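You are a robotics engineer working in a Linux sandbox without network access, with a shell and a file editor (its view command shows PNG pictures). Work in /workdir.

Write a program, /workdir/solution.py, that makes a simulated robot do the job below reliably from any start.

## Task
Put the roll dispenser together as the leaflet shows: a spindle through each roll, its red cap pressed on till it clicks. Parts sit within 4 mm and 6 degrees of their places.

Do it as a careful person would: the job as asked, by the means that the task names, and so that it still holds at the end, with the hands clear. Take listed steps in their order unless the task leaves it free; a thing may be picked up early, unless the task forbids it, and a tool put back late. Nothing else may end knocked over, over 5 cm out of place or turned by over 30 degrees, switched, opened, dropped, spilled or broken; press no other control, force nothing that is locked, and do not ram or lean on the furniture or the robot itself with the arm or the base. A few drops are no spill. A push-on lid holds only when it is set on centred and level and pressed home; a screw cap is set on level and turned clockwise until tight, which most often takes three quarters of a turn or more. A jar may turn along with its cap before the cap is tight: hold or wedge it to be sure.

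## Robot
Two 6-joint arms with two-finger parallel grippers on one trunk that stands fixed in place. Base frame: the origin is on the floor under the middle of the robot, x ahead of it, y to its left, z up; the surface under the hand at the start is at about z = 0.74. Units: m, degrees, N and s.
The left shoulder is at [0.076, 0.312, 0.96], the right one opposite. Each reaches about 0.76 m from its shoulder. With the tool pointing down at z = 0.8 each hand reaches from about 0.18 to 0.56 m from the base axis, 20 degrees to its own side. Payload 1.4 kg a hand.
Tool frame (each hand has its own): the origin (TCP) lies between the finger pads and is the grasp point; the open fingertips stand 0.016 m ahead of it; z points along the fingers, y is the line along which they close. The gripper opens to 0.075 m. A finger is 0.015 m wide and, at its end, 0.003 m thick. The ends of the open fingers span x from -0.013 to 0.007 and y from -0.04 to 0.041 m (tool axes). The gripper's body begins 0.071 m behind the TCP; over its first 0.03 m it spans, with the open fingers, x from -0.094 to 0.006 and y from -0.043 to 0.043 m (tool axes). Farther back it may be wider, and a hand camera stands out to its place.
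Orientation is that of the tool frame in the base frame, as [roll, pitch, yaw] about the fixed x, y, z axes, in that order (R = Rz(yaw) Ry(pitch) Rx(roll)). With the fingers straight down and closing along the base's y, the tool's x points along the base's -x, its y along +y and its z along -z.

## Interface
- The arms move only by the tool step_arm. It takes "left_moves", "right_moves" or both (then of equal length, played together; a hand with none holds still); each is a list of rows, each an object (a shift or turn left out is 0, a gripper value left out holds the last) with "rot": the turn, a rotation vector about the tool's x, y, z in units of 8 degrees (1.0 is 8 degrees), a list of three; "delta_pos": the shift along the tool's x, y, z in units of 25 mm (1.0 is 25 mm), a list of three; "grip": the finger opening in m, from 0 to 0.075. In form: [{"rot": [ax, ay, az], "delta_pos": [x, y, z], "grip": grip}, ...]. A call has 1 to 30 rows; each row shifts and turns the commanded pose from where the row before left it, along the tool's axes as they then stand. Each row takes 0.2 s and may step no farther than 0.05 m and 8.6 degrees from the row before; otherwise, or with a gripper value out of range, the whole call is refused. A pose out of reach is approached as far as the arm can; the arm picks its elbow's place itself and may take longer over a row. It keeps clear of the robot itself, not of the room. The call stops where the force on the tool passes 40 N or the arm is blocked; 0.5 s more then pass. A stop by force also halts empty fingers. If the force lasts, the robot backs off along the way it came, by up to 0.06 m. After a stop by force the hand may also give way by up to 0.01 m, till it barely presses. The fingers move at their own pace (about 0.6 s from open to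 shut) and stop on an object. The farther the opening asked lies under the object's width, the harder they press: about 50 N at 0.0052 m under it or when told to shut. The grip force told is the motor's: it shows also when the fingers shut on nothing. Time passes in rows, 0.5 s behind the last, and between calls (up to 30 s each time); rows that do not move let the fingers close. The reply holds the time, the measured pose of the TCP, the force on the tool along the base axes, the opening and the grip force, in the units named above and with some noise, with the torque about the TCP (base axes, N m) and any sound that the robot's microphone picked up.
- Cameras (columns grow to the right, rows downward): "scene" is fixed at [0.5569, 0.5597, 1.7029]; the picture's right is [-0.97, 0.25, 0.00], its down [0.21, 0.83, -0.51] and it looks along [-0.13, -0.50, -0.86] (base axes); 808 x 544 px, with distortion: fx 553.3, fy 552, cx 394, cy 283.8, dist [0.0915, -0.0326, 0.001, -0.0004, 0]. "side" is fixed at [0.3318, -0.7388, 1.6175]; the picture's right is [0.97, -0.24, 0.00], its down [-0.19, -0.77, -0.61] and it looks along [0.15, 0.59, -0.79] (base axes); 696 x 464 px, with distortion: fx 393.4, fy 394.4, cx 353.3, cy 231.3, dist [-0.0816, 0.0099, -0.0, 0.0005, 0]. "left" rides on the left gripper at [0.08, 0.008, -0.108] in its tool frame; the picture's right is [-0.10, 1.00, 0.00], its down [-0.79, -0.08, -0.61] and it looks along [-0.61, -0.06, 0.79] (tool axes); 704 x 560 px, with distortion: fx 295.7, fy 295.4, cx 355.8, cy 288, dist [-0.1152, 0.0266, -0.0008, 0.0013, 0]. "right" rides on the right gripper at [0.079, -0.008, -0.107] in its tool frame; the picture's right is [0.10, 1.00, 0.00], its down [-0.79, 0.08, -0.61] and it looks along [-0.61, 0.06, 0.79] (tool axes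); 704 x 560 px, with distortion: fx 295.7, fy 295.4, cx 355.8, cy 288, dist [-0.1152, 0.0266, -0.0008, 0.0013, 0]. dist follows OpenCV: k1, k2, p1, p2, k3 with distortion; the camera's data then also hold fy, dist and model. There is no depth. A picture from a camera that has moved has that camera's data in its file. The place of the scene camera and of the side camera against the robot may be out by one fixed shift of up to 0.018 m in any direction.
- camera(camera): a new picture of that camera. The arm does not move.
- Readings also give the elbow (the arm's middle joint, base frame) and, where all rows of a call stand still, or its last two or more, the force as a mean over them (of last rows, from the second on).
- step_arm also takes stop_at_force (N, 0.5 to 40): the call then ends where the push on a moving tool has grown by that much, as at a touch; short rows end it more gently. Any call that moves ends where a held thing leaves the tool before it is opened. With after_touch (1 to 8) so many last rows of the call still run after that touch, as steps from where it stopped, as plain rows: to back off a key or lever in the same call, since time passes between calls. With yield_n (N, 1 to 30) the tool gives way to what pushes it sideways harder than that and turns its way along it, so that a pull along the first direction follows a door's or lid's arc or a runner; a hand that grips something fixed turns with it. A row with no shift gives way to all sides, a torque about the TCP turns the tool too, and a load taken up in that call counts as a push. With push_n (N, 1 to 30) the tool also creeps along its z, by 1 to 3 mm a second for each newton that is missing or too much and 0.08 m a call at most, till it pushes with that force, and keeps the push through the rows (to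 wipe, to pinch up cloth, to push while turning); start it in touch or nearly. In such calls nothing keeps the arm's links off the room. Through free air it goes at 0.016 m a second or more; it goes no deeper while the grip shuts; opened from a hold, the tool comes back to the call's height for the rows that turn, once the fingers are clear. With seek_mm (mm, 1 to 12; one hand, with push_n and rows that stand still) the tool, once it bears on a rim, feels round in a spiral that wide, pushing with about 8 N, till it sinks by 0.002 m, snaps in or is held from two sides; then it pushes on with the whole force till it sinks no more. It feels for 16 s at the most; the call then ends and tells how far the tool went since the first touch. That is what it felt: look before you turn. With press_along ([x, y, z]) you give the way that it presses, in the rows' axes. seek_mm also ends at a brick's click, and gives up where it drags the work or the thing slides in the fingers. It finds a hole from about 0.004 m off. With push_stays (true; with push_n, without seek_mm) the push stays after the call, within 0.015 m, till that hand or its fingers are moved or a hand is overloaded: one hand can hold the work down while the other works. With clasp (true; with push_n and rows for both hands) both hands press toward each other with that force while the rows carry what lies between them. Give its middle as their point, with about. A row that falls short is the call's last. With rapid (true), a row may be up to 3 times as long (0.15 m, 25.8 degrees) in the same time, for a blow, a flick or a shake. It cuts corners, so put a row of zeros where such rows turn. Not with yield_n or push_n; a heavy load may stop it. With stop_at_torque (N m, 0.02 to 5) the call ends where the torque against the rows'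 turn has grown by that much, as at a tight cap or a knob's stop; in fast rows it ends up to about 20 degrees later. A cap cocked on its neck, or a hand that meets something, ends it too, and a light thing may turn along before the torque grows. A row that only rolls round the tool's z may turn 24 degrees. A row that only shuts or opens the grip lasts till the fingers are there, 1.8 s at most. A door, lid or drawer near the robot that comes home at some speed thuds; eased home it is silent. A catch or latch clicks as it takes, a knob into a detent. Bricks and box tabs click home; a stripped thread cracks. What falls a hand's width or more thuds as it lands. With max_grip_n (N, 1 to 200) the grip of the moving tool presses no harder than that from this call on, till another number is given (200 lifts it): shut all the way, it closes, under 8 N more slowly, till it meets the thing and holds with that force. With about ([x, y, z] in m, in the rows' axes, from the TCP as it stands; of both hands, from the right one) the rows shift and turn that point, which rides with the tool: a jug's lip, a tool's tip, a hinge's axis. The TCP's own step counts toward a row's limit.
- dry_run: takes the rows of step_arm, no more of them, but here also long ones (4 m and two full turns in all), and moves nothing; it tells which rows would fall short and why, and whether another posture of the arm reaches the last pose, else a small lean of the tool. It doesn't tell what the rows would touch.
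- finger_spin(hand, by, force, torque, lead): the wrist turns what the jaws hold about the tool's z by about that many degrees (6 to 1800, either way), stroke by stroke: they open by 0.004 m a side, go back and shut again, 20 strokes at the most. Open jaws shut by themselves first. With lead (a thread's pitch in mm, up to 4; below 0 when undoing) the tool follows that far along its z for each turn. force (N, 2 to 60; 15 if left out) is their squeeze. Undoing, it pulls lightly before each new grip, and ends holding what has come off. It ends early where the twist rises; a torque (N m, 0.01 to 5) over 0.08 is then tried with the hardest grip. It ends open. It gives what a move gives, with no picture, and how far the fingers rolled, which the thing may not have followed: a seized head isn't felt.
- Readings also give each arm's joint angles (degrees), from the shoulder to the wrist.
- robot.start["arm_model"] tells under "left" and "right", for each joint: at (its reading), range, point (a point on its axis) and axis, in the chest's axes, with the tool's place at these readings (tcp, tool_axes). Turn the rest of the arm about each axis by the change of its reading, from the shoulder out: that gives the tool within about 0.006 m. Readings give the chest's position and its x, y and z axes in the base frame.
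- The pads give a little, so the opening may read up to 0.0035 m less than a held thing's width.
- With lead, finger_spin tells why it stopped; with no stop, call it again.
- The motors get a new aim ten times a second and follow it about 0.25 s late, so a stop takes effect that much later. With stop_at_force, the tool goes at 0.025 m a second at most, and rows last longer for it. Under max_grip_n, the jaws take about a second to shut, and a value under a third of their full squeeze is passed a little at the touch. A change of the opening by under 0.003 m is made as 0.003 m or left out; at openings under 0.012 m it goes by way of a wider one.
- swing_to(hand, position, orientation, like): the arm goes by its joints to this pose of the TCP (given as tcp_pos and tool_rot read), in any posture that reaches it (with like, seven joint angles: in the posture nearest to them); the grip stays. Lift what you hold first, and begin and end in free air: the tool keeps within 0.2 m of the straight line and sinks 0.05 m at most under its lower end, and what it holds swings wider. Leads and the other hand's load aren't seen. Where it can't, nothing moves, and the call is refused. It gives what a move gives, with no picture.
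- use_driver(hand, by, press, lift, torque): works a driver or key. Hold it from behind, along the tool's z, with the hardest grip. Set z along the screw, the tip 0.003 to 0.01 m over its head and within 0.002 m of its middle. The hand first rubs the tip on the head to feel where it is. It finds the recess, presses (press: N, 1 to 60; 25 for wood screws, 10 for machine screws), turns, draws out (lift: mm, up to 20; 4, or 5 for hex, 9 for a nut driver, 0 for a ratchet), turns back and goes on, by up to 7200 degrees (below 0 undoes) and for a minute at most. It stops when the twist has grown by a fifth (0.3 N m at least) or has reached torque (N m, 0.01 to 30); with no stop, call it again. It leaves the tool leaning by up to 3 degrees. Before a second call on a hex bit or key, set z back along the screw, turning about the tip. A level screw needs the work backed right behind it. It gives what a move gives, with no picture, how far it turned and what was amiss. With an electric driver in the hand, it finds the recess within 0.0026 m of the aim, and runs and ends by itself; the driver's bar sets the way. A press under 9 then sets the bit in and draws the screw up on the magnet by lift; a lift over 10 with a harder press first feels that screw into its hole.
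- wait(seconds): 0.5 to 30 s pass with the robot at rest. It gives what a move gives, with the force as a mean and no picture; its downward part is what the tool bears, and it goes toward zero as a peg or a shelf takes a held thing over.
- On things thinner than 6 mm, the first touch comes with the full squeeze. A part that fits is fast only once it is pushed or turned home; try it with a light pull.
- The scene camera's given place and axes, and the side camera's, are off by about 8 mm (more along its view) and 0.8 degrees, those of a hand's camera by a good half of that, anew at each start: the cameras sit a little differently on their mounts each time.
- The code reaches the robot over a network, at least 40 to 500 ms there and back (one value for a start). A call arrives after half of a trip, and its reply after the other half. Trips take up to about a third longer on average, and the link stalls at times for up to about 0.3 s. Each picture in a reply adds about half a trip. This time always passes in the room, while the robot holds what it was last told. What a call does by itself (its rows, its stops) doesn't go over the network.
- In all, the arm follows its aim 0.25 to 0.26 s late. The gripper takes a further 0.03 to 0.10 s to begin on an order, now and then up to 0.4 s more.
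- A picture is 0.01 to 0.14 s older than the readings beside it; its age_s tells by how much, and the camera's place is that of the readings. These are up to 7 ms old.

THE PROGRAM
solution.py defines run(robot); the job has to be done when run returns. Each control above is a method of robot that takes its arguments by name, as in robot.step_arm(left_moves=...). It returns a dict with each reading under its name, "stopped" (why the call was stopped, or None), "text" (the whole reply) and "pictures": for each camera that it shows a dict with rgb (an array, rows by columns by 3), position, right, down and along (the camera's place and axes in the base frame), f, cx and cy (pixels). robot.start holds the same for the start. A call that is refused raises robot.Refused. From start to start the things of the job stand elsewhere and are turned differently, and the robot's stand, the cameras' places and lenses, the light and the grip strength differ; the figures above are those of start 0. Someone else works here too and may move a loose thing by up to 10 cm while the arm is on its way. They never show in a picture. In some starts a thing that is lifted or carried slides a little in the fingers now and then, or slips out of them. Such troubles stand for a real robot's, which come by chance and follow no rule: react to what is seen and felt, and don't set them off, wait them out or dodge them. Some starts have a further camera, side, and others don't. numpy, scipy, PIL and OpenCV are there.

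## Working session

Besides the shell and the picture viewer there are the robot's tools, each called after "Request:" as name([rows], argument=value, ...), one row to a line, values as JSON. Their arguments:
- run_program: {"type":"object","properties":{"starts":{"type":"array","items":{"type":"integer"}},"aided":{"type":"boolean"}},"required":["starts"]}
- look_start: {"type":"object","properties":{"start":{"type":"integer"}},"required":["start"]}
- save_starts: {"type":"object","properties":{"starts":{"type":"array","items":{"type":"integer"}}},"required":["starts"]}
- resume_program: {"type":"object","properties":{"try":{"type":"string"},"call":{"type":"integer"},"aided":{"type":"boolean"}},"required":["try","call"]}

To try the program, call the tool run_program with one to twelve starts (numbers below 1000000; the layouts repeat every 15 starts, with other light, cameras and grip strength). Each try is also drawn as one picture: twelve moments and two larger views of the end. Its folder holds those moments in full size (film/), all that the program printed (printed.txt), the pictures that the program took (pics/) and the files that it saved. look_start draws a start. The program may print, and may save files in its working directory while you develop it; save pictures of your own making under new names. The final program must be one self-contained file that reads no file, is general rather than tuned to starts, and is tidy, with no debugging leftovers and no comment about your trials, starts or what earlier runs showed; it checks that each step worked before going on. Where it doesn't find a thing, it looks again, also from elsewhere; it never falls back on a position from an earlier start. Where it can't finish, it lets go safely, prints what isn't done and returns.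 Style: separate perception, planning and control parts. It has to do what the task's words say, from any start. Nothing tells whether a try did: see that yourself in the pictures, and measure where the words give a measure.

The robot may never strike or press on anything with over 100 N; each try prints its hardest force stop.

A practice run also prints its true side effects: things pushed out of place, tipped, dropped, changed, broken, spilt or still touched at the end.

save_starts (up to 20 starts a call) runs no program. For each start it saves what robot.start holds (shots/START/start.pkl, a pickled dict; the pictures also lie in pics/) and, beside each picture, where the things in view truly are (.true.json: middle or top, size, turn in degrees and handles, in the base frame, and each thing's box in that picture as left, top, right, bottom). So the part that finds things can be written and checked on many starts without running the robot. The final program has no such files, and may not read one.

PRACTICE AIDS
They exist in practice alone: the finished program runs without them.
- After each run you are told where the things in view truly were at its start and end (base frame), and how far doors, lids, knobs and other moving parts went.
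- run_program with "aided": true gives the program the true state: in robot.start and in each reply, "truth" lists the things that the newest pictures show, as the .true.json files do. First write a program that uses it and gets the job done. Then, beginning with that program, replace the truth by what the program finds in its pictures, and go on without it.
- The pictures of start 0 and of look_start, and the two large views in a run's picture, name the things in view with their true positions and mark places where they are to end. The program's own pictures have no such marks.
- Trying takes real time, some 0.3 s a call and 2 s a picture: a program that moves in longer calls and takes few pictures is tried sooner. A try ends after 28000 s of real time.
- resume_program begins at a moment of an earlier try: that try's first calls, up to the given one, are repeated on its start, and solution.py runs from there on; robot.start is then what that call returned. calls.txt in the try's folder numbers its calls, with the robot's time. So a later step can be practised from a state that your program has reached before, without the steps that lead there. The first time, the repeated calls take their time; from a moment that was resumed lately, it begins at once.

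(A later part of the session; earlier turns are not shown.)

```bash
cd /workdir/src && cat j_hands.py k_job.py l_run.py x_dev.py
```

```text
# ======================================================================================
# Control: looking, taking and laying down
# ======================================================================================
PARKING = {hand: pose((0.27, 0.42 * SIDE[hand], 0.97), TOOL_DOWN) for hand in HANDS}
SURVEY = [(hand, pose((x, y * SIDE[hand], z), tool_turn(azimuth * SIDE[hand] * DEG, lean * DEG, spin * SIDE[hand] * DEG)))
          for hand in ('right', 'left')
          for x, y, z, azimuth, lean, spin in ((0.36, 0.36, 0.95, 0, 10, 0), (0.40, 0.12, 0.93, -25, 20, 50))]


class Handler:
    """The skills that all steps of the job share."""

    def __init__(self, robot):
        self.robot, self.belief = robot, Belief()
        self.eyes, self.arms = Eyes(self.belief), Arms(robot, self.belief)
        self.fixed_cameras = [name for name in FIXED_CAMERAS if name in robot.start['pictures']]

    # ---- moving ----
    def go(self, hand, tool, opening=None, beside_other=False):
        """Brings a hand to a pose; the other one makes way unless they are to work together."""
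        belief, arms, other = self.belief, self.arms, OTHER[hand]
        if arms.miss(hand, tool) < 0.015 and (opening is None or abs(opening - belief.opening[hand]) < 3 * MM):
            return arms.settle(hand, tool, points=TOOL_POINTS)
        if not beside_other and norm(belief.pose(other)[:2, 3] - tool[:2, 3]) < 0.33:
            self.park(other)
        way = arms.way_to(hand, tool, opening)
        if way is None and not beside_other:
            self.park(other)
            way = arms.way_to(hand, tool, opening)
        if way is None:
            raise Trouble(f'the {hand} hand has no clear way')
        try:
            return arms.travel(hand, way, opening)
        except Crowded:
            if beside_other or arms.miss(other, PARKING[other]) < 0.03:
                raise
            self.park(other)
            return self.go(hand, tool, opening, beside_other=True)

    def park(self, hand):
        if self.arms.miss(hand, PARKING[hand]) > 0.03 and not self.belief.load(hand):
            way = self.arms.way_to(hand, PARKING[hand])
            self.arms.travel(hand, way or [self.arms.joints_for(hand, PARKING[hand])], speed=0.19 if way else 0.08)

    def back_off(self, hand, distance=HOVER):
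        """Draws the fingers back as far as the joints allow, or else upward."""
        tool = self.belief.pose(hand)
        ways = [[backed(tool, along), shifted(backed(tool, along), EZ * up)]
                for along, up in ((distance, 0), (0.03, distance - 0.03), (0.0, distance), (0.03, 0))]
        rooms = [min(self.belief.joints_for(hand, way)[1].min(), 0) for way in ways]
        self.arms.line(hand, *ways[np.argmax(rooms)], ease=True)

    # ---- looking ----
    def look(self, camera, wanted=()):
        picture = self.robot.camera(camera=camera)['pictures'][camera]
        return self.eyes.see(camera, picture, self.arms.reading(camera) if camera in HANDS else None, wanted)

    def look_from_afar(self):
        for hand in HANDS:
            self.park(hand)
        return set().union(*map(self.look, self.fixed_cameras))

    def free_hands(self):
        return [hand for hand in HANDS if not self.belief.load(hand)]

    def look_at(self, targets, rays, wanted=(), distances=(0.2, 0.26, 0.32)):
        """Looks at some points with a free hand's camera, along one of the rays."""
        view = plan_view(self.belief, self.free_hands(), np.array(targets), rays, distances)
        if view is None:
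            return set()
        self.go(*view, OPEN)
        return self.look(view[0], wanted)

    def look_over(self, point, wanted=(), reach=0.1):
        """Looks down on the surroundings of a point."""
        targets = point + np.vstack([np.zeros(3), lattice((-reach, reach), (-reach, reach), [0])])
        return self.look_at(targets, downward(np.arange(8) * np.pi / 4, (15, 35)), wanted, (0.26, 0.32))

    def survey(self, wanted=None):
        """Looks over the table with each free hand, which also shows how its joints' readings are off."""
        for hand, tool in SURVEY:
            if hand in self.free_hands() and not (wanted and self.belief.knows(wanted)):
                if self.belief.joints_for(hand, tool)[1] > 0 and Space(self.belief, hand).hand_gaps(tool, OPEN) > 0.02:
                    self.go(hand, tool, OPEN)
                    self.look(hand)

    def find(self, name):
        """Looks for a thing that isn't where it was believed to be, from one place after another.

        A part on the frame counts as there till a picture shows its place empty.
        """
        belief = self.belief
        for camera in self.fixed_cameras:
            if name in self.look(camera, [name]):
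                return
        place = belief.pose(name)[:3, 3] if belief.knows(name) else belief.lost_at.get(name)
        if place is not None and name in self.look_over(np.r_[place[:2], TABLE], [name]):
            return
        if belief.parent.get(name) == 'frame':
            return
        belief.forget(name)
        self.look_from_afar()
        self.survey(name)
        if not belief.knows(name):
            raise Trouble(f'the {name} is nowhere to be seen')

    def need(self, *names):
        for name in names:
            if not self.belief.knows(name):
                self.find(name)

    def tell_mouth(self, name):
        """Looks at a loose cap's ends till it is plain which one is open."""
        belief = self.belief
        for tilts in ((50, 60), (35, 45), (55, 65)):
            if name not in lying_about(belief, CAPS) or belief.mouth_votes[name] >= 0.6:
                return
            cap = belief.pose(name)
            azimuths = heading(cap) + np.array([-20, 0, 20, 160, 180, 200]) * DEG
            self.look_at([cap[:3, 3]], downward(azimuths, tilts), [name])
        belief.mouth_votes[name] = max(belief.mouth_votes[name], 0.6 * belief.knows(name))

    # ---- taking ----
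    def approach(self, name, plan):
        """Hovers over a thing till the plan, given the last one, agrees with what the hand's camera shows."""
        belief, choice, looked, checked = self.belief, None, None, False
        for _ in range(7):
            self.tell_mouth(name)
            self.need(name, 'frame')
            choice = plan(choice)
            if choice is None:
                return None
            tool = pick_station(belief, name).places[choice.picks[0], 0] @ choice.grasp
            if looked == choice.hand and self.arms.miss(choice.hand, backed(tool, HOVER)) < 0.012:
                return choice.hand, tool
            self.go(choice.hand, backed(tool, HOVER), pick_station(belief, name).opening)
            looked = choice.hand
            if name not in self.look(choice.hand, [name]) and not checked:
                self.find(name)
                checked = True
        raise Trouble(f'the {name} does not stay where it is seen')

    def take(self, name, hands, grasps, targets):
        """Grips a thing in a way that suits the stations that it goes to; returns the hand, or None if none does."""
        belief, arms = self.belief, self.arms

        def plan(last):
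            stations = [pick_station(belief, name), *targets()]
            return last and keep_grasp(belief, last.hand, last.grasp, stations) or choose_grasp(belief, hands, grasps, stations)
        ready = self.approach(name, plan)
        if ready is None:
            return None
        hand, tool = ready
        self.close_in(hand, tool, name)
        return hand

    def close_in(self, hand, tool, name):
        """Goes down onto a thing and shuts the fingers on it."""
        arms, hold, opening = self.arms, HOLDS[name], self.belief.opening[hand]
        arms.line(hand, backed(tool, 0.03), speed=0.07)
        arms.settle(hand, backed(tool, 0.03), 3 * MM)
        arms.line(hand, tool, speed=0.06)
        if arms.miss(hand, tool) < 7 * MM:
            arms.settle(hand, tool)
            if -4 * MM < arms.grip(hand, 0.0, hold.force) - hold.width < 3 * MM:
                return
        arms.grip(hand, opening)
        self.back_off(hand)
        raise Trouble(f'the {hand} hand did not get hold of the {name}')

    def lift(self, hand, name, height=0.06):
        self.belief.grasped(name, hand)
        tool = self.belief.pose(hand)
        if self.belief.joints_for(hand, shifted(tool, EZ * height))[1] > 0:
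            self.arms.line(hand, shifted(tool, EZ * 0.02), shifted(tool, EZ * height), speed=0.07)
        else:
            self.arms.line(hand, shifted(backed(tool, 0.01), EZ * 0.01), backed(tool, height), speed=0.07)

    def fetch(self, name, targets):
        """Takes a thing up for fitting; one that lies awkwardly is first laid down elsewhere."""
        for _ in range(3):
            hand = self.take(name, *FITTING[name], targets)
            if hand:
                self.lift(hand, name)
                return hand
            self.shift(name, [self.belief.pose('frame')], targets())
        raise Trouble(f'no grasp fits the {name}')

    def shift(self, name, sites, targets=()):
        """Moves a thing to a free spot that is clear of the frame's work at the sites."""
        spots = spot_station(self.belief, name, sites, targets)
        hand = self.take(name, HANDS, SHIFTING[name], lambda: [spots])
        if hand:
            self.lift(hand, name)
            self.lay_down(hand, spot_station(self.belief, name, sites, targets))
        else:
            self.hook(name)

    def hook(self, name):
        """Draws a thing that no grasp reaches nearer with the shut fingers."""
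        for step in range(3):
            plan = plan_hook(self.belief, name)
            if plan is None:
                raise Trouble(f'the {name} is out of reach')
            hand, first, last = plan
            if step and self.arms.miss(hand, backed(first, HOVER)) < 0.012:
                break
            self.go(hand, backed(first, HOVER), OPEN)
            self.look(hand, [name])
        self.go(hand, backed(first, HOVER), OPEN)
        self.arms.grip(hand, 0.0)
        self.arms.line(hand, backed(first, 0.03), first, speed=0.05)
        self.arms.settle(hand, first)
        self.arms.line(hand, last, speed=0.04)
        self.arms.line(hand, shifted(last, (first - last)[:3, 3] * 0.1))
        self.back_off(hand)
        self.belief.forget(name)
        self.find(name)

    # ---- laying down ----
    def route(self, hand, station):
        """The station's row of poses that suits the way in which the hand holds its load."""
        name = self.belief.load(hand)
        choice = keep_grasp(self.belief, hand, upright_grasp(self.belief.local[name]), [station])
        if choice is None:
            raise Trouble(f'the {name} cannot be brought there as it is held')
        return station.places[choice.picks[0]]

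    def tool_for(self, hand, place):
        """The tool's pose that brings its load to a place."""
        return place @ upright_grasp(self.belief.local[self.belief.load(hand)])

    def lay_down(self, hand, spots):
        belief, name = self.belief, self.belief.load(hand)
        spot, above = self.route(hand, spots)
        self.go(hand, self.tool_for(hand, above))
        self.look(hand)
        self.arms.line(hand, self.tool_for(hand, shifted(spot, EZ * 0.012)))
        self.arms.line(hand, self.tool_for(hand, shifted(spot, EZ * -0.002)), speed=0.04)
        belief.laid_down(name)
        self.let_go(hand, HOLDS[name].opening)
        self.look(hand, [name])

    def let_go(self, hand, opening):
        self.arms.grip(hand, opening)
        self.back_off(hand)
# ======================================================================================
# The job
# ======================================================================================
FRAME_SHARE = 7.5
PRESSES, HARDEST_PRESS = (4, 8, 12, 16, 19, 22, 25, 28), 40
SPINDLE_ENDS = ((-SPINDLE_HALF, 0, 0), (KNOB_FACE, 0, 0))
BAR_HOLES = ((-0.09, 0, 0), (0.09, 0, 0))
Step = namedtuple('Step', 'title work')


class Job(Handler):
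    """Does the leaflet's steps in their order, always the first one that isn't done."""

    def __init__(self, robot):
        super().__init__(robot)
        self.site, self.adjusted = None, dict.fromkeys(ROLLS + SPINDLES, 0)

    def open_steps(self):
        belief, steps = self.belief, []
        if not self.frame_is_placed():
            steps.append(Step('setting up the frame', self.place_frame))
        for cradle, name in enumerate(ROLLS):
            if not belief.seated([name], cradle):
                steps.append(Step(f'laying in the {name}', functools.partial(self.seat_roll, cradle)))
            elif abs(belief.local[name][0, 3]) > 2.5 * MM and self.adjusted[name] < 3:
                steps.append(Step(f'centring the {name}', functools.partial(self.adjust, name, cradle, 0.0)))
            spindle = belief.seated(SPINDLES, cradle)
            if spindle and belief.local[spindle][0, 3] > SPINDLE_HOME + 3 * MM and self.adjusted[spindle] < 3:
                steps.append(Step(f'pushing {spindle} home', functools.partial(self.adjust, spindle, cradle, SPINDLE_STOP)))
        for names, work in ((SPINDLES, self.fit_spindle), (CAPS, self.fit_cap)):
            steps += [Step(f'fitting {name}', work) for name in names[3 - len(self.open_cradles(names)):]]
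        if belief.parent.get('bar') != 'frame':
            steps.append(Step('fitting the guide bar', self.fit_bar))
        return steps

    def open_cradles(self, names):
        return [cradle for cradle in range(3) if not self.belief.seated(names, cradle)]

    def unfitted(self, names):
        """Those of the things that aren't in the frame yet; it looks for one if it knows of none."""
        names = [name for name in names if self.belief.parent.get(name) != 'frame']
        if not any(map(self.belief.knows, names)):
            self.find(names[0])
        return [name for name in names if self.belief.knows(name)]

    def run(self):
        failures, checked = {}, False
        self.attempt(self.begin)
        for _ in range(60):
            steps = self.open_steps()
            step = steps[0] if steps else Step('the last look', self.inspect)
            if checked and not steps or failures.get(step.title, 0) > 5:
                break
            worked = self.attempt(step.work)
            failures[step.title] = failures.get(step.title, 0) + (not worked)
            checked = worked and not steps
        self.clear_hands()
        left = [step.title for step in self.open_steps()]
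        print('Not done: ' + ', '.join(left) if left else 'The dispenser is put together.')

    def attempt(self, work):
        """Returns whether the work went through; if not, the hands are free and clear again."""
        try:
            if work != self.begin:
                self.need('frame')
            work()
            return True
        except Trouble as trouble:
            self.recover(trouble)
            return False

    def begin(self):
< truncated lines 319-520 >
...f, name, cradle))), False
            self.aim_spindle(lane, aside)
            try:
                through = self.enter(lane) and self.push_home(lane)
            finally:
                if not through and belief.load('right'):
                    self.draw_out(lane)
            if through:
                belief.loosen(ROLLS[cradle], spread((3, 0, 0), 0))
                return self.leave('right', name, cradle)
        raise Trouble('the spindle does not go through its roll')

    def aim_spindle(self, lane, aside):
        """The left hand's camera finds the tip in two views: one from the caps' side, and one across that."""
        def rays(azimuths, tilts):
            return downward(heading(self.belief.pose('frame')) + np.array(azimuths) * DEG, tilts)
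        if not (self.watch_tip(lane, rays((aside - 10, aside, aside + 10), (48, 55, 62)))
                or self.watch_tip(lane, rays(range(-40, 41, 20), (40, 50, 60, 68)))):
            raise Trouble('the left hand finds no place to watch from')
        self.line_up('right', lane.raised, 'left', SPINDLE_ENDS, sag=4)
        first = unit(apply(self.belief.pose(self.belief.load('right')), SPINDLE_ENDS[0]) - self.belief.pose('camera left')[:3, 3])
        others = rays(range(-90, 91, 15), (12, 24, 36, 48))
        if self.watch_tip(lane, others[others @ first < np.cos(27 * DEG)]):
            self.line_up('right', lane.raised, 'left', SPINDLE_ENDS)

    def watch_tip(self, lane, rays):
        """Returns whether the left hand found a view along one of the rays, clear of the right hand's way."""
        belief = self.belief
        targets = apply(belief.pose('frame'), [*apply(lane.raised, SPINDLE_ENDS), *lattice((0, WALL), CRADLES, [AXIS_HEIGHT])])
        tools = [self.tool_at('right', place) for place in (lane.home, lane.before_far_slot, lane.deep, lane.midway, lane.raised)]
        postures = belief.joints_for('right', [*tools, backed(tools[0], HOVER), belief.pose('right')])[0]
        view = plan_view(belief, ['left'], targets, rays, (0.22, 0.26, 0.3), postures)
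        if view:
            self.go(*view, OPEN, beside_other=True)
        return view is not None

    def slide(self, place, speed=0.025):
        """Moves the spindle; returns whether it got there. Where its tip bumps, the hand lags and nods."""
        try:
            self.arms.line('right', self.tool_at('right', place), speed=speed)
        except Crowded:
            self.park('left')
            self.arms.line('right', self.tool_at('right', place), speed=speed)
        tip, knob = apply(self.in_frame(self.belief.load('right')), SPINDLE_ENDS) - apply(place, SPINDLE_ENDS)
        return knob[0] < 4.5 * MM and abs(tip[1]) < 8 * MM and tip[2] > -8 * MM

    def enter(self, lane):
        """Returns whether the tip went through the near wall and along the roll's core."""
        self.slide(lane.start, 0.05)
        self.settle_load('right', lane.start, 1.5 * MM, SPINDLE_ENDS)
        return (all(map(self.slide, (lane.in_slot, lane.sunk, lane.at_core, lane.entered)))
                and all(self.slide(place, 0.06) for place in (lane.midway, lane.deep, lane.before_far_slot)))

    def push_home(self, lane):
        """Returns whether the tip found the far slot; where it bumps, it backs off and aims a little aside."""
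        for aside, up in ((0, 0), (0, 4), (3.5, 2), (-3.5, 2), (0, 8), (0, -4)):
            before, *steps = (with_tip_moved(place, np.array([0, aside, up]) * MM) for place in lane[3:0:-1])
            self.settle_load('right', before, 2 * MM, SPINDLE_ENDS)
            if all(map(self.slide, steps)):
                self.slide(shifted(lane.home, EX * (SPINDLE_STOP - SPINDLE_HOME - 0.002)))
                return True
            self.arms.line('right', self.tool_at('right', lane.before_far_slot), speed=0.04, ease=True)
            self.look('left')
        return False

    def draw_out(self, lane):
        x = self.in_frame(self.belief.load('right'))[0, 3]
        places = [place for place in lane[:-2] if place[0, 3] > x] + [lane.start, lane.raised]
        self.arms.line('right', *(self.tool_at('right', place) for place in places), speed=0.06, ease=True)

    # ---- the caps ----
    def fit_cap(self):
        belief = self.belief
        for name in self.unfitted(CAPS):
            self.tell_mouth(name)
        name, cradle = self.choose_part(CAPS, cap_station)
        spindle = belief.seated(SPINDLES, cradle)
        self.fetch(name, lambda: [cap_station(belief, name, cradle)])
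        self.hold_knob(spindle)
        clicked = self.press_cap(name, cradle, spindle)
        self.let_go('right', 0.042)
        if not clicked:
            belief.mouth_votes[name] = 0.0
            raise Trouble('the cap does not click on')
        self.confirm('left', name)

    def hold_knob(self, spindle):
        """The right hand holds the spindle against the push."""
        belief = self.belief

        def plan(last):
            stations = [pick_station(belief, spindle)]
            return choose_grasp(belief, ['right'], KNOB_GRASPS, stations) or choose_grasp(belief, ['right'], KNOB_GRASPS, stations, True)
        ready = self.approach(spindle, plan)
        if ready is None:
            raise Trouble('the right hand cannot reach the knob')
        self.close_in(*ready, spindle)
        belief.loosen(spindle, spread((1, 0.7, 0.7), 0.3))

    def press_cap(self, name, cradle, spindle):
        """Returns whether the cap clicked on; the left hand has then let go of it."""
        belief, arms = self.belief, self.arms
        home, start, above = self.route_on_frame('left', cap_station(belief, name, cradle))
        self.go('left', self.tool_at('left', above), beside_other=True)
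        for aside, up in ((0, 0), (0, 0), (0, 3), (0, -3), (3, 0), (-3, 0)):
            arms.line('left', self.tool_at('left', start), speed=0.05, ease=True)
            self.look('left')
            x = self.in_frame(spindle)[0, 3]
            tip = on_axis(cradle, x - SPINDLE_HALF)[:3, 3] + np.array([0, aside, up]) * MM
            near, on = (pose(tip + EX * way, home[:3, :3]) for way in (-CAP_HALF - 0.006, -0.001))
            arms.line('left', self.tool_at('left', near), speed=0.03)
            self.settle_load('left', near, 0.8 * MM)
            if self.push_on(name, on):
                self.fix_to_frame(name, on_axis(cradle, x + CAP_HOME - SPINDLE_HOME))
                self.let_go('left', 0.042)
                return True
        arms.line('left', self.tool_at('left', start), self.tool_at('left', above), speed=0.05, ease=True)
        return False

    def push_on(self, name, place):
        """Slides the cap onto the tip and presses ever harder; returns whether it clicked."""
        belief, arms = self.belief, self.arms
        clicks, knob, axis = arms.clicks, belief.pose('right')[:3, 3], belief.pose('frame')[:3, 0]

        def shortfall():
            return place[0, 3] - self.in_frame(name)[0, 3] + (belief.pose('right')[:3, 3] - knob) @ axis

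        def pushes(force):
            return {'left': Push(axis * force, belief.local[name][:3, 3]), 'right': Push(-axis * force, np.zeros(3))}
        arms.line('left', self.tool_at('left', place), speed=0.02)
        self.feel_for('left', [1, 2], lambda: shortfall() < 4.5 * MM)
        if shortfall() > 6.5 * MM:
            return False
        for force in [force for force in PRESSES if arms.can_keep(pushes(force))] + [HARDEST_PRESS]:
            if arms.clicks > clicks or arms.exert(pushes(force), sharply=force == HARDEST_PRESS):
                break
        arms.exert(dict.fromkeys(HANDS, NO_PUSH))
        return arms.clicks > clicks

    # ---- the guide bar ----
    def fit_bar(self):
        belief, arms = self.belief, self.arms
        hand = self.fetch('bar', lambda: [seat_station(belief, 'bar', BAR_SEAT)])
        seat, above = self.route_on_frame(hand, seat_station(belief, 'bar', BAR_SEAT))
        self.line_up(hand, above, hand, BAR_HOLES)

        def height():
            return apply(self.in_frame('bar'), BAR_HOLES)[:, 2].max() - seat[2, 3]
        for x, y in ((0, 0), (0, 0), (3, 0), (-3, 0), (0, 3), (0, -3)):
            near, over, on = (shifted(seat, np.array([x, y, z]) * MM) for z in (26, 21, 5))
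            arms.line(hand, self.tool_at(hand, near), speed=0.05, ease=True)
            self.look(hand)
            arms.line(hand, self.tool_at(hand, over), speed=0.03)
            self.settle_load(hand, over, 0.8 * MM, BAR_HOLES)
            arms.line(hand, self.tool_at(hand, on), speed=0.025)
            self.feel_for(hand, [0, 1], lambda: height() < 10.5 * MM)
            if height() < 10.5 * MM:
                arms.line(hand, shifted(belief.pose(hand), EZ * -(height() + 0.002)), speed=0.025)
                self.look(hand)
                if height() < 7 * MM:
                    self.fix_to_frame('bar', BAR_SEAT)
                    self.let_go(hand, 0.026)
                    return self.confirm(hand, 'bar')
        arms.line(hand, self.tool_at(hand, above), ease=True)
        raise Trouble('the guide bar does not go onto its pegs')
def run(robot):
    Job(robot).run()
import pickle, time, os, traceback
np.set_printoptions(precision=1, suppress=True, linewidth=200)
TW = np.array([MM]*3+[DEG]*3)
KIND={'dispenser frame':['frame'],'spindle rest':['rest'],'food bag refill':['green roll'],'cling film refill':['white roll'],'baking paper refill':['brown roll'],'guide bar':['bar'],'spindle':list(SPINDLES),'end cap':list(CAPS)}
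TRACE = open('trace.txt', 'w')
def say(*a):
    print(*a, file=TRACE, flush=True)
class Recorder:
    def __init__(self, robot):
        self.robot, self.start, self.Refused, self.calls = robot, robot.start, robot.Refused, 0
        self.file = open('log.pkl', 'wb'); pickle.dump(('start', {}, robot.start), self.file); self.truth = robot.start.get('truth')
    def __getattr__(self, name):
        def call(**kw):
            r = getattr(self.robot, name)(**kw); self.calls += 1
            pickle.dump((name, kw, r), self.file); self.file.flush()
            if name == 'camera': self.truth = r.get('truth')
            return r
        return call
def short(n): return n.replace('spindle ', 's').replace(' roll', '').replace('ap ', '')
def compare(B, TR, names=THINGS):
    out = []
    for n in names:
        if not B.knows(n): out.append(short(n)+':-'); continue
        T = B.pose(n); c = [t for t in TR or [] if n in KIND.get(t['name'], []) and 'centre' in t]
        if not c: out.append('%s:(%d,%d,%d/%d)' % (short(n), *(T[:3, 3]/MM).round(), round(heading(T)/DEG))); continue
        t = min(c, key=lambda t: norm(t['centre'][:2]-T[:2, 3])); yaw = t['yaw']-(90 if n in SPINDLES+CAPS else 0)
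        d = (apply(T, (0, 0, .029 if n == 'frame' else .012 if n == 'rest' else 0))-t['centre'])/MM
        out.append('%s:%d,%d,%d/%d' % (short(n), *d.round(), round(wrap(heading(T)/DEG-yaw, 180 if n in ROLLS+('bar', 'rest') else 360))))
    return ' '.join(out)
def stack():
    return [f.name for f in traceback.extract_stack() if f.filename.endswith('solution.py') or f.filename == '<string>']
class DevArms(Arms):
    def play(self, aims, grips=None, **options):
        try:
            return super().play(aims, grips, **options)
        finally:
            r, B = self.reply, self.belief
            for h in aims:
                load = B.load(h); rel = ''
                if load and load != 'frame' and B.knows('frame'):
                    T = B.relative(load, 'frame')[0]
                    if norm(T[:3, 3]) < 0.32:
                        rel = 'on frame %s %s' % (apply(T, (-.133, 0, 0) if load in SPINDLES else (-.09, 0, 0) if load not in CAPS else (0, 0, 0))/MM, apply(T, (.111, 0, 0))/MM if load in SPINDLES else apply(T, (.09, 0, 0))/MM if load not in CAPS else T[:3, 0]/DEG)
                say('  %d t%.0f %s %s n%d at%s F%s w%.1f lead%s push%.0f' % (self.robot.calls, r['time'], '>'.join([f.name for f in traceback.extract_stack()][-4:-1]), h[0].upper(), len(aims[h]), (B.pose(h)[:3, 3]/MM).round().astype(int), np.round(r[h+'_wrist_force']).astype(int), r[h+'_width']/MM, np.round(self.spare_lead(h)/DEG).astype(int), norm(self.push[h].force)), rel, r['stopped'] or '', r.get('heard') or '')
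class DevJob(Job):
    def __init__(self, robot):
        super().__init__(Recorder(robot))
        self.arms = DevArms(self.robot, self.belief)
        self.steps_run = 0
    def state(self):
        return ({k: v for k, v in self.belief.__dict__.items() if k != 'shapes'}, {k: v for k, v in self.eyes.__dict__.items() if k != 'belief'},
                {'aim': self.arms.aim, 'push': {h: tuple(p) for h, p in self.arms.push.items()}}, {k: v for k, v in self.__dict__.items() if k not in ('robot', 'belief', 'eyes', 'arms') and not callable(v)})
    def load(self, path):
        b, e, a, j = pickle.load(open(path, 'rb')); self.belief.__dict__.update(b); self.eyes.__dict__.update(e); self.arms.aim = a['aim']; self.__dict__.update(j)
        self.begin = lambda: None
    def look(self, camera, wanted=()):
        picture = self.robot.camera(camera=camera)['pictures'][camera]
        pickle.dump(self.state()+(wanted,), open('pre%d.pkl' % self.robot.calls, 'wb'))
        before, t = set(self.belief.known()), time.process_time()
        seen = self.eyes.see(camera, picture, self.arms.reading(camera) if camera in HANDS else None, wanted)
        B = self.belief; lost = [n for n in before if not B.knows(n)]
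        say('%d LOOK %s by %s %.1fs' % (self.robot.calls, camera, traceback.extract_stack()[-2].name, time.process_time()-t), compare(B, self.robot.truth, [n for n in THINGS if n in seen and n != 'leaflet']),
            *(['MISSED', n] for n in wanted if n not in seen), *(['LOST', n] for n in lost))
        return seen
    def recover(self, trouble):
        say('TROUBLE', trouble, [f.name for f in traceback.extract_tb(trouble.__traceback__)]); print('  call', self.robot.calls)
        super().recover(trouble)
def traced(name):
    def method(self, *a, **k):
        pickle.dump(self.state(), open('step%d.pkl' % self.robot.calls, 'wb'))
        say('==== %s%s after call %d t%.0f' % (name, a, self.robot.calls, self.arms.reply['time']))
        return getattr(Job, name)(self, *a, **k)
    return method
for _name in ('place_frame', 'seat_roll', 'adjust', 'fit_spindle', 'fit_cap', 'fit_bar', 'inspect'):
    setattr(DevJob, _name, traced(_name))
RESUME, MOST_TROUBLES = None, 6
class Enough(Exception): pass
def run(robot):
    job = DevJob(robot)
    if RESUME: job.load(RESUME)
    recover, count = job.recover, [0]
    def limited(trouble):
        count[0] += 1
        if count[0] > MOST_TROUBLES: say('TROUBLE', trouble); raise Enough(str(trouble))
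        recover(trouble)
    job.recover = limited
    try: job.run()
    except Exception: traceback.print_exc(limit=-5); say(traceback.format_exc())
    say('END', job.robot.calls, compare(job.belief, job.robot.truth))
    for n in job.belief.children('frame'): say('   ', n, job.belief.local[n][:3, 3]/MM)
```

```bash
cd /workdir/src && sed -n 66,285p k_job.py
```

```text
            work()
            return True
        except Trouble as trouble:
            self.recover(trouble)
            return False

    def begin(self):
        for camera in (*self.fixed_cameras, *HANDS):
            picture = self.robot.start['pictures'][camera]
            self.eyes.see(camera, picture, self.arms.reading(camera) if camera in HANDS else None)
        self.look_from_afar()
        self.survey()
        self.look_from_afar()
        self.need('frame', 'rest', *ROLLS, 'bar', *CAPS)

    def inspect(self):
        self.look_over(self.belief.pose('frame')[:3, 3])
        self.look_from_afar()

    def recover(self, trouble):
        print(f'Trying again: {trouble}')
        self.clear_hands()
        for camera in self.fixed_cameras:
            self.look(camera)

    def clear_hands(self):
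        """Lays down what the hands hold and takes them out of the way, as far as that works."""
        for action, hand in itertools.product((self.empty_hand, self.park), HANDS):
            try:
                action(hand)
            except Trouble as trouble:
                print(f'While clearing the hands: {trouble}')

    def empty_hand(self, hand):
        belief, name = self.belief, self.belief.load(hand)
        self.arms.exert({hand: NO_PUSH})
        if name and name != 'frame' and belief.knows('frame'):
            try:
                return self.lay_down(hand, spot_station(belief, name, [belief.pose('frame')]))
            except Trouble:
                name = belief.load(hand)
        if name:
            self.set_down_here(hand, name)
        if name or belief.pose(hand)[2, 3] < TABLE + 0.075:
            self.let_go(hand, float(np.clip(belief.opening[hand] + 0.012, 0.042, OPEN)))
        return None

    def set_down_here(self, hand, name):
        """Lowers the load till it touches what is under it."""
        belief, start = self.belief, self.belief.pose(hand)
        drop = belief.pose(name)[2, 3] - stance(name)[2, 3]
        belief.forget(name)
        for depth in np.arange(0.01, drop + 0.01, 0.01):
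            self.arms.line(hand, shifted(start, EZ * -min(depth, drop)), speed=0.05)
            if self.arms.miss(hand, shifted(start, EZ * -min(depth, drop))) > 5 * MM:
                break

    def in_frame(self, name):
        return self.belief.relative(name, 'frame')[0]

    def fix_to_frame(self, name, place):
        self.belief.put(name, 'frame', place, spread((2.5, 1, 1), 0.6))

    def line_up(self, hand, place, camera, points, sag=0.0):
        """Brings the load, which may sag in the fingers by some degrees, to a place on the frame by sight."""
        belief, checked = self.belief, False
        for _ in range(4):
            self.go(hand, self.tool_at(hand, place), beside_other=camera != hand)
            load = belief.load(hand)
            belief.loosen(load, grip_play(belief.local[load], np.array([1, 0.1, 0.5]) * sag, np.array([0.1, 1, 0.25]) * sag))
            if not self.look(camera, ['frame']) & {'frame', *belief.children('frame')} and not checked:
                self.find('frame')
                checked = True
            self.need('frame')
            if self.load_miss(hand, place, points) < 0.008:
                return self.settle_load(hand, place, 1.5 * MM, points)
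        raise Trouble(f'the {belief.load(hand)} does not line up with the frame')

    def tool_at(self, hand, place):
        return self.tool_for(hand, self.belief.pose('frame') @ place)

    def load_miss(self, hand, place, points=((0, 0, 0),)):
        """How far the worst of these points of the load is from where the place on the frame would have it."""
        return norm(apply(self.in_frame(self.belief.load(hand)), points) - apply(place, points), axis=1).max()

    def settle_load(self, hand, place, tolerance, points=((0, 0, 0),)):
        held = apply(self.belief.local[self.belief.load(hand)], points)
        self.arms.settle(hand, self.tool_at(hand, place), tolerance, held)

    def feel_for(self, hand, across, is_in):
        """Rubs a load that bears on a rim round in ever wider circles, till it is in."""
        for radius in (2.5 * MM, 4.5 * MM):
            if not is_in():
                tool, angles = self.belief.pose(hand), np.arange(13) * np.pi / 6
                circle = np.c_[np.cos(angles), np.sin(angles)] @ self.belief.pose('frame')[:3, across].T * radius
                self.arms.line(hand, *(shifted(tool, shift) for shift in circle), tool, speed=0.025)

    def route_on_frame(self, hand, station):
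        return inverse(self.belief.pose('frame')) @ self.route(hand, station)

    # ---- the frame ----
    def frame_is_placed(self):
        if self.site is None or not self.belief.knows('frame'):
            return False
        twist = twist_between(self.site, self.belief.pose('frame'))
        return bool(self.belief.children('frame')) or norm(twist[:2]) < 0.03 and abs(twist[5]) < 8 * DEG

    def place_frame(self):
        """Brings the frame nearer to its site, or shifts a thing that is in its way."""
        belief = self.belief
        if self.site is None:
            self.site = belief.pose('frame') if belief.children('frame') else choose_site(belief)
            return
        slide = plan_slide(belief, self.site)
        if slide.in_the_way:
            self.shift(slide.in_the_way[0], slide.way)
            return
        hand = self.take('frame', *FITTING['frame'], lambda: [slide_station(plan_slide(belief, self.site))])
        slide = plan_slide(belief, self.site)
        grasp = hand and belief.relative(hand, 'frame')[0]
        choice = hand and not slide.in_the_way and keep_grasp(belief, hand, grasp, [slide_station(slide)])
        if not choice:
            self.site = None
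            raise Trouble('the frame cannot be slid to its site')
        self.slide_frame(hand, slide_station(slide).places[choice.picks[0], ::-1])

    def slide_frame(self, hand, way):
        """The hand bears most of the weight, while the far edge stays on the table."""
        belief, arms = self.belief, self.arms
        belief.grasped('frame', hand)
        local = belief.local['frame']
        tools = way @ inverse(local)
        arms.exert({hand: Push(EZ * FRAME_SHARE, local[:3, 3] * (0, 0.55, 0))})
        arms.line(hand, *shifted(tools, EZ * 0.003), speed=0.06)
        arms.settle(hand, shifted(tools[-1], EZ * 0.003), 4 * MM, TOOL_POINTS)
        arms.exert({hand: NO_PUSH})
        arms.line(hand, flat_pose(0, 0, tools[-1, 2, 3] - belief.pose(hand)[2, 3], 0) @ belief.pose(hand), ease=True)
        belief.laid_down('frame')
        self.let_go(hand, HOLDS['frame'].opening)
        self.confirm(hand, 'frame')

    # ---- the rolls ----
    def seat_roll(self, cradle):
        belief, arms, name = self.belief, self.arms, ROLLS[cradle]

        def station():
            return seat_station(belief, name, on_axis(cradle, up=0.002))
        hand = self.fetch(name, lambda: [station()])
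        seat, above = self.route_on_frame(hand, station())
        self.line_up(hand, above, hand, ((-0.1, 0, 0), (0.1, 0, 0)))
        for height, speed in ((0.022, 0.06), (0.008, 0.05), (-0.002, 0.04)):
            arms.line(hand, self.tool_at(hand, shifted(seat, EZ * height)), speed=speed)
            if self.load_miss(hand, shifted(seat, EZ * height), ((-0.1, 0, 0), (0.1, 0, 0))) > 9 * MM:
                arms.line(hand, self.tool_at(hand, above))
                raise Trouble(f'the {name} does not go down into its cradle')
        self.leave(hand, name, cradle)

    def leave(self, hand, name, cradle):
        """Lets go of a roll or a spindle that lies in its cradle."""
        x = self.in_frame(name)[0, 3]
        self.fix_to_frame(name, on_axis(cradle, x if name in ROLLS else max(x, SPINDLE_STOP)))
        self.let_go(hand, 0.053 if name in ROLLS else 0.042)
        self.confirm(hand, name)

    def confirm(self, hand, name):
        """Makes sure by a look that a part stayed where it was left."""
        if name not in self.look(hand, [name]):
            self.find(name)

    def adjust(self, name, cradle, x):
        """Moves a roll or a spindle along its cradle."""
        belief = self.belief
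        self.adjusted[name] += 1
        hand = self.take(name, *FITTING[name], lambda: [])
        if hand:
            way = belief.pose('frame')[:3, 0] * (x - belief.local[name][0, 3])
            belief.grasped(name, hand)
            tool = shifted(belief.pose(hand), way + EZ * 0.5 * MM)
            self.arms.line(hand, tool, speed=0.02)
            self.arms.settle(hand, tool, 1 * MM if name in ROLLS else 2 * MM)
            self.leave(hand, name, cradle)

    # ---- the spindles ----
    def choose_part(self, names, station):
        """The part and the cradle that go together most easily; where none do, it makes room."""
        belief = self.belief
        for _ in range(4):
            parts = self.unfitted(names)
            pairs = list(itertools.product(parts, self.open_cradles(names)))
            choices = [choose_grasp(belief, *FITTING[name], [pick_station(belief, name), station(belief, name, cradle)])
                       for name, cradle in pairs]
            if any(choices):
                return min(zip(choices, pairs), key=lambda entry: entry[0].cost if entry[0] else np.inf)[1]
            frame = belief.pose('frame')
            blocking = [name for name in loose_things(belief) + belief.children('rest') if in_lanes(belief, frame, name)]
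            targets = [station(belief, parts[0], cradle) for cradle in self.open_cradles(names)]
            targets = [target for target in targets if choose_grasp(belief, *FITTING[parts[0]], [target])]
            if targets:
                self.shift(parts[0], [frame], targets[:1])
            elif blocking:
                self.shift(blocking[0], [frame])
        raise Trouble(f'the {names[0].split()[0]}s cannot be brought to the frame')

    def fit_spindle(self):
        belief = self.belief
        name, cradle = self.choose_part(SPINDLES, lane_station)
        self.fetch(name, lambda: [lane_station(belief, name, cradle)])
        for aside in (0, 15, -15, 0):
            lane, through = Lane(*self.route_on_frame('right', lane_station(belief, name, cradle))), False
            self.aim_spindle(lane, aside)
            try:
                through = self.enter(lane) and self.push_home(lane)
            finally:
                if not through and belief.load('right'):
                    self.draw_out(lane)
            if through:
                belief.loosen(ROLLS[cradle], spread((3, 0, 0), 0))
                return self.leave('right', name, cradle)
        raise Trouble('the spindle does not go through its roll')
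```

```bash
cd /workdir && cat fake.py fall.sh t42.py; cat src/ed.py 2>/dev/null || cat ed.py
```

```text
"""Offline kinematic stand-in for the robot: exercises planner + job logic."""
import sys,os
os.environ['OMP_NUM_THREADS']=os.environ['OPENBLAS_NUM_THREADS']='1'
_argv=sys.argv; __name__='x'
exec(open('/workdir/top.py').read())
import traceback
LEAFLET={0:(.722,-.065,-85),1:(.689,.23,-94),2:(.698,.038,-89),3:(.741,.095,-90),4:(.627,-.284,-88),5:(.732,-.383,-75),6:(.726,.118,-85),7:(.725,-.064,-79),8:(.743,.14,-78),9:(.713,.05,-92),10:(.672,.276,-89),11:(.738,-.239,-83),12:(.769,-.051,-95),13:(.724,.122,-94),14:(.714,-.322,-89)}
def tops():
    if not os.path.exists('/workdir/tops.pkl'):
        out={}
        for s in range(15):
            st=start_of(s); B,E=fresh(st); E.see('scene',st['pictures']['scene']); out[s]=B.table_top
        pickle.dump(out,open('/workdir/tops.pkl','wb'))
    return pickle.load(open('/workdir/tops.pkl','rb'))
def near(sh,p):
    p=p[((p>sh.low-.007)&(p<sh.high+.007)).all(1)]
    return sh.distance(p).min() if len(p) else 1
class Fake:
    class Refused(Exception): pass
    def __init__(s,start,verbose=0,jitter=0):
        st=start_of(start); s.layout=start%15; s.verbose=verbose; s.rng=np.random.default_rng(start+100*jitter)
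        s.P=true_poses(truth(start)); x,y,a=LEAFLET[s.layout]; s.P['leaflet']=flat_pose(x,y,TABLE,a*DEG)
        if jitter:
            D=flat_pose(*s.rng.normal(size=2)*0.008,0,s.rng.normal()*1*DEG); s.P={n:D@T for n,T in s.P.items()}
        for n in s.P:
            if n not in SPINDLES: s.P[n]=flat_pose(*s.P[n][:2,3],0,heading(s.P[n]))@stance(n)
        if s.P['rest'][:3,0]@s.P['spindle 1'][:3,0]<0: s.P['rest']=s.P['rest']@HALF_TURN
        for n,T in zip(SPINDLES,REST_SLOTS): s.P[n]=s.P['rest']@T
        s.P0=dict(s.P)
        s.tool={h:read_pose(st,h) for h in HANDS}; s.aim=dict(s.tool); s.w=dict.fromkeys(HANDS,OPEN); s.held={h:None for h in HANDS}
        s.t=0; s.pics=0; s.calls=0; s.cpu=time.process_time(); s.compute=0; s.worst=0; s.heard=None; s.clicked=set(); s.on_rest=set(SPINDLES); s.frames=[]
        s.mount={h:inverse(s.tool[h])@pose(st['pictures'][h]['position'],Rotation.from_matrix(np.c_[st['pictures'][h]['right'],st['pictures'][h]['down'],st['pictures'][h]['along']]).as_matrix()) for h in HANDS}
        s.start=s.reply(); s.start['pictures']=dict.fromkeys(('scene','left','right')); s.touch={}; s.pushed={}
    def reply(s):
        r={'time':s.t,'stopped':None,'text':'','heard':s.heard}; s.heard=None
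        for h in HANDS:
            r[h+'_tcp_pos']=s.tool[h][:3,3]; r[h+'_tool_rot']=Rotation.from_matrix(s.tool[h][:3,:3]).as_euler('xyz',degrees=True); r[h+'_width']=s.w[h]
        s.cpu=time.process_time(); return r
    def enter(s):
        d=time.process_time()-s.cpu; s.compute+=d; s.worst=max(s.worst,d); s.t+=d+0.3; s.calls+=1
        if s.verbose>1 and d>1.5: print('      [compute %.1f]'%d,[f.name for f in traceback.extract_stack()[3:-2]][-5:])
    def wait(s,seconds): s.enter(); s.t+=seconds; return s.reply()
    def camera(s,camera): s.enter(); s.pics+=1; s.t+=0.7; r=s.reply(); r['pictures']={camera:None}; return r
    def step_arm(s,left_moves=None,right_moves=None,max_grip_n=None,rapid=False):
        s.enter(); M={h:m for h,m in (('left',left_moves),('right',right_moves)) if m}
        n=len(next(iter(M.values()))); assert 1<=n<=30 and all(len(m)==n for m in M.values()); s.t+=0.2*n+0.5
        for k in range(n):
            for h,m in M.items():
                r=m[k]; dp=np.array(r['delta_pos'])*.025; dr=np.array(r['rot'])*8*DEG
                if norm(dp)>0.05*(1+2*rapid) or norm(dr)>8.6*DEG*(1+2*rapid): raise s.Refused('row too long %s %s'%(dp,dr/DEG))
                s.aim[h]=s.aim[h]@pose(dp,turn(dr))
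                q=solve_joints(shifted(s.aim[h],-shoulder(h))); q0=q
                for _ in range(4): q=q0-lead_for(s.job.arms.push[h],q)
                before=s.tool[h]; s.tool[h]=shifted(chain(q)[0],shoulder(h))
                if 'grip' in r: s.grip(h,r['grip'])
                if s.held[h]:
                    name,local=s.held[h]; T=s.tool[h]@local; s.P[name]=T
                    if name in SPINDLES and norm(before[:3,3]-s.tool[h][:3,3])>2*MM: s.on_rest.discard(name)
                if s.w[h]<2*MM:
                    for name in ('bar',*ROLLS):
                        tip=apply(s.tool[h],EZ*.014); d=SH[name].distance(apply(inverse(s.P[name]),tip[None]))[0]
                        if d<0.012 and abs((s.tool[h]-before)[2,3])<1*MM: s.P[name]=shifted(s.P[name],(s.tool[h]-before)[:3,3]*(1,1,0))
                if k==n-1 or s.job.arms.push[h] is s.pushed.get(h): s.check(h)
        s.pushed=dict(s.job.arms.push)
        if s.held['left'] and s.held['left'][0] in CAPS and norm(s.job.arms.push['left'].force)>(10,30)[len(s.clicked)==1] and s.held['left'][0] not in s.clicked:
            s.clicked.add(s.held['left'][0]); s.heard='snap'
        return s.reply()
    def check(s,h):
        pts,way,_=hand_skin(); W=apply(s.tool[h],pts+s.w[h]*way); load=s.held[h] and s.held[h][0]
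        where=[f.name for f in traceback.extract_stack() if f.name.startswith(('fit_','seat_','place_','shift','hook','begin','inspect','recover'))]
        def note(a,b,d):
            if d<0: key=(where[-1] if where else '',a,b); s.touch[key]=min(s.touch.get(key,0),round(float(d)/MM,1))
        note(h,'table',W[:,2].min()-TABLE)
        for n,T in s.P.items():
            if n!=load and norm(T[:3,3]-s.tool[h][:3,3])<0.45: note(h,n,near(SH[n],apply(inverse(T),W)))
        o=OTHER[h]; note(h,o,near(gripper_shape(round(s.w[o]/MM)),apply(inverse(s.tool[o]),W))-0.005)
        if load:
            L=apply(s.P[load],thing_skin(SH[load]))
            for n,T in s.P.items():
                if n!=load and not(load in SPINDLES+CAPS and where[-1] in('fit_spindle','fit_cap') and (n in ROLLS and load in SPINDLES or load in CAPS and n in SPINDLES or load in SPINDLES and n in CAPS)) and norm(T[:3,3]-s.P[load][:3,3])<0.45: note(load,n,near(SH[n],apply(inverse(T),L))+(-5.9*MM if load=='frame' else 3.5*MM))
    def grip(s,h,g):
        if g>=s.w[h]:
            if s.held[h]:
                name=s.held[h][0]; T=s.P[name]; s.held[h]=None; F=inverse(s.P['frame'])@T
                if name!='frame' and max(abs(F[:2,3]))<0.15 and (max(abs(F[:2,3]))<0.105 or name in CAPS):
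                    if name in ROLLS or name=='bar': F[2,3]=AXIS_HEIGHT if name in ROLLS else BAR_SEAT[2,3]
                    if name in CAPS: F[0,3]=CAP_HOME
                    s.P[name]=s.P['frame']@levelled(F)
                else: s.P[name]=flat_pose(*T[:2,3],0,heading(T))@stance(name)
                s.frames.append(topview(s.P,'%d %s %s'%(s.layout,h,name),300))
                if s.verbose: print('   %5.0f %s let go %s at'%(s.t,h,name),(s.P[name][:3,3]/MM).round(),round(heading(s.P[name])/DEG),'lean %.0f'%(np.arccos(min(1,-s.tool[h][2,2]))/DEG))
            s.w[h]=g; return
        s.w[h]=g
        if g==0:
            s.t+=1
            for name,T in s.P.items():
                if name in HOLDS and SH[name].distance(apply(inverse(T),apply(s.tool[h],[(0,0,.006),(0,0,.012),(-.006,0,.006)]))).min()<0.001 and (name!='frame' or not any(norm(s.P[r][:3,3]-T[:3,3])<.1 for r in ROLLS)):
                    s.w[h]=HOLDS[name].width; s.held[h]=(name,inverse(s.tool[h])@T)
                    if s.verbose: print('   %5.0f %s took %s'%(s.t,h,name),'lean %.0f'%(np.arccos(min(1,-s.tool[h][2,2]))/DEG))
                    break
class FakeEyes:
    def __init__(s,B,R): s.B,s.R=B,R
    def see(s,name,picture,tool=None,wanted=()):
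        B,R=s.B,s.R; seen=set(); R.t+=1.2
        if name in HANDS: B.put('camera '+name,name,R.mount[name],spread(1,.1))
        else: B.table_top=TOPS[R.layout]
        for n in THINGS:
            T=R.P[n]
            if name in HANDS:
                p=apply(inverse(R.tool[name]@R.mount[name])@T,SH[n].patches[0][0])
                if ((p[:,2]>0.03)&(abs(p[:,0])<1.3*p[:,2])&(abs(p[:,1])<p[:,2])).mean()<0.3: continue
            par=B.parent.get(n,'rest' if n in R.on_rest and B.knows('rest') else None)
            if not B.knows(par): continue
            B.put(n,par,inverse(B.pose(par))@T,spread(.5,.1)); seen.add(n)
            if n in CAPS: B.mouth_votes[n]+=0.35
        return seen
TOPS=tops()
def trial(start,verbose=0,jitter=0):
    R=Fake(start,verbose,jitter); J=Job(R); R.job=J; J.eyes=FakeEyes(J.belief,R)
    try: J.run()
    except Exception: traceback.print_exc(limit=-4)
    print('== %d: t %.0f calls %d pics %d compute %.0f (worst %.1f) real~%.0f min'%(start,R.t,R.calls,R.pics,R.compute,R.worst,(2.3*R.t+3*R.pics+120)/60),'frame',(R.P['frame'][:2,3]/MM).round(),round(heading(R.P['frame'])/DEG),'takes',len(R.frames),R.touch or '',flush=True)
    return R,J
if len(_argv)>1 and _argv[0].endswith('fake.py'):
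    v=int(_argv[1]); ims=[]
    for a in _argv[2:]:
        R,J=trial(int(a.split('.')[0]),v,int((a+'.0').split('.')[1])); ims+=R.frames if len(_argv)==3 else R.frames[-1:]
    if ims: mont(ims,'/workdir/v/a.png',4,1.0)
#!/bin/bash
# usage: fall.sh [jitter]
j=${1:-0}
(python3 fake.py 0 0.$j 2.$j 4.$j 6.$j 8.$j 10.$j 12.$j > f0.txt 2>&1 ) & python3 fake.py 0 1.$j 3.$j 5.$j 7.$j 9.$j 11.$j 13.$j 14.$j > f1.txt 2>&1; wait; grep -hv "put together" f0.txt f1.txt | cut -c1-330 | uniq -c
from dev import *
rec=sorted(eval(open('recA.txt').read())+eval(open('recB.txt').read()))
for layout,ql,qr,cap,axis in rec:
    out=[]
    for h,q,sign,point in(('left',ql,1,cap),('right',qr,-1,(0,0,0))):
        q=np.array(q); a=q+lead_for(Push(np.array(axis)*sign*40,np.array(point)),q)
        if np.abs(a-within_limits(a)).max()>DEG: out.append((h,(q/DEG).round(),((a-within_limits(a))/DEG).round()))
    if out: print(layout,*out)
def sub(f,a,b,n=1):
    f='/workdir/src/'+f if '/' not in f else f
    s=open(f).read(); assert s.count(a)>=1,(f,a); open(f,'w').write(s.replace(a,b) if n==0 else s.replace(a,b,n))
def between(f,a,b,new):
    f='/workdir/src/'+f if '/' not in f else f
    s=open(f).read(); i=s.index(a); j=s.index(b,i) if b else len(s); open(f,'w').write(s[:i]+new+s[j:])
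```

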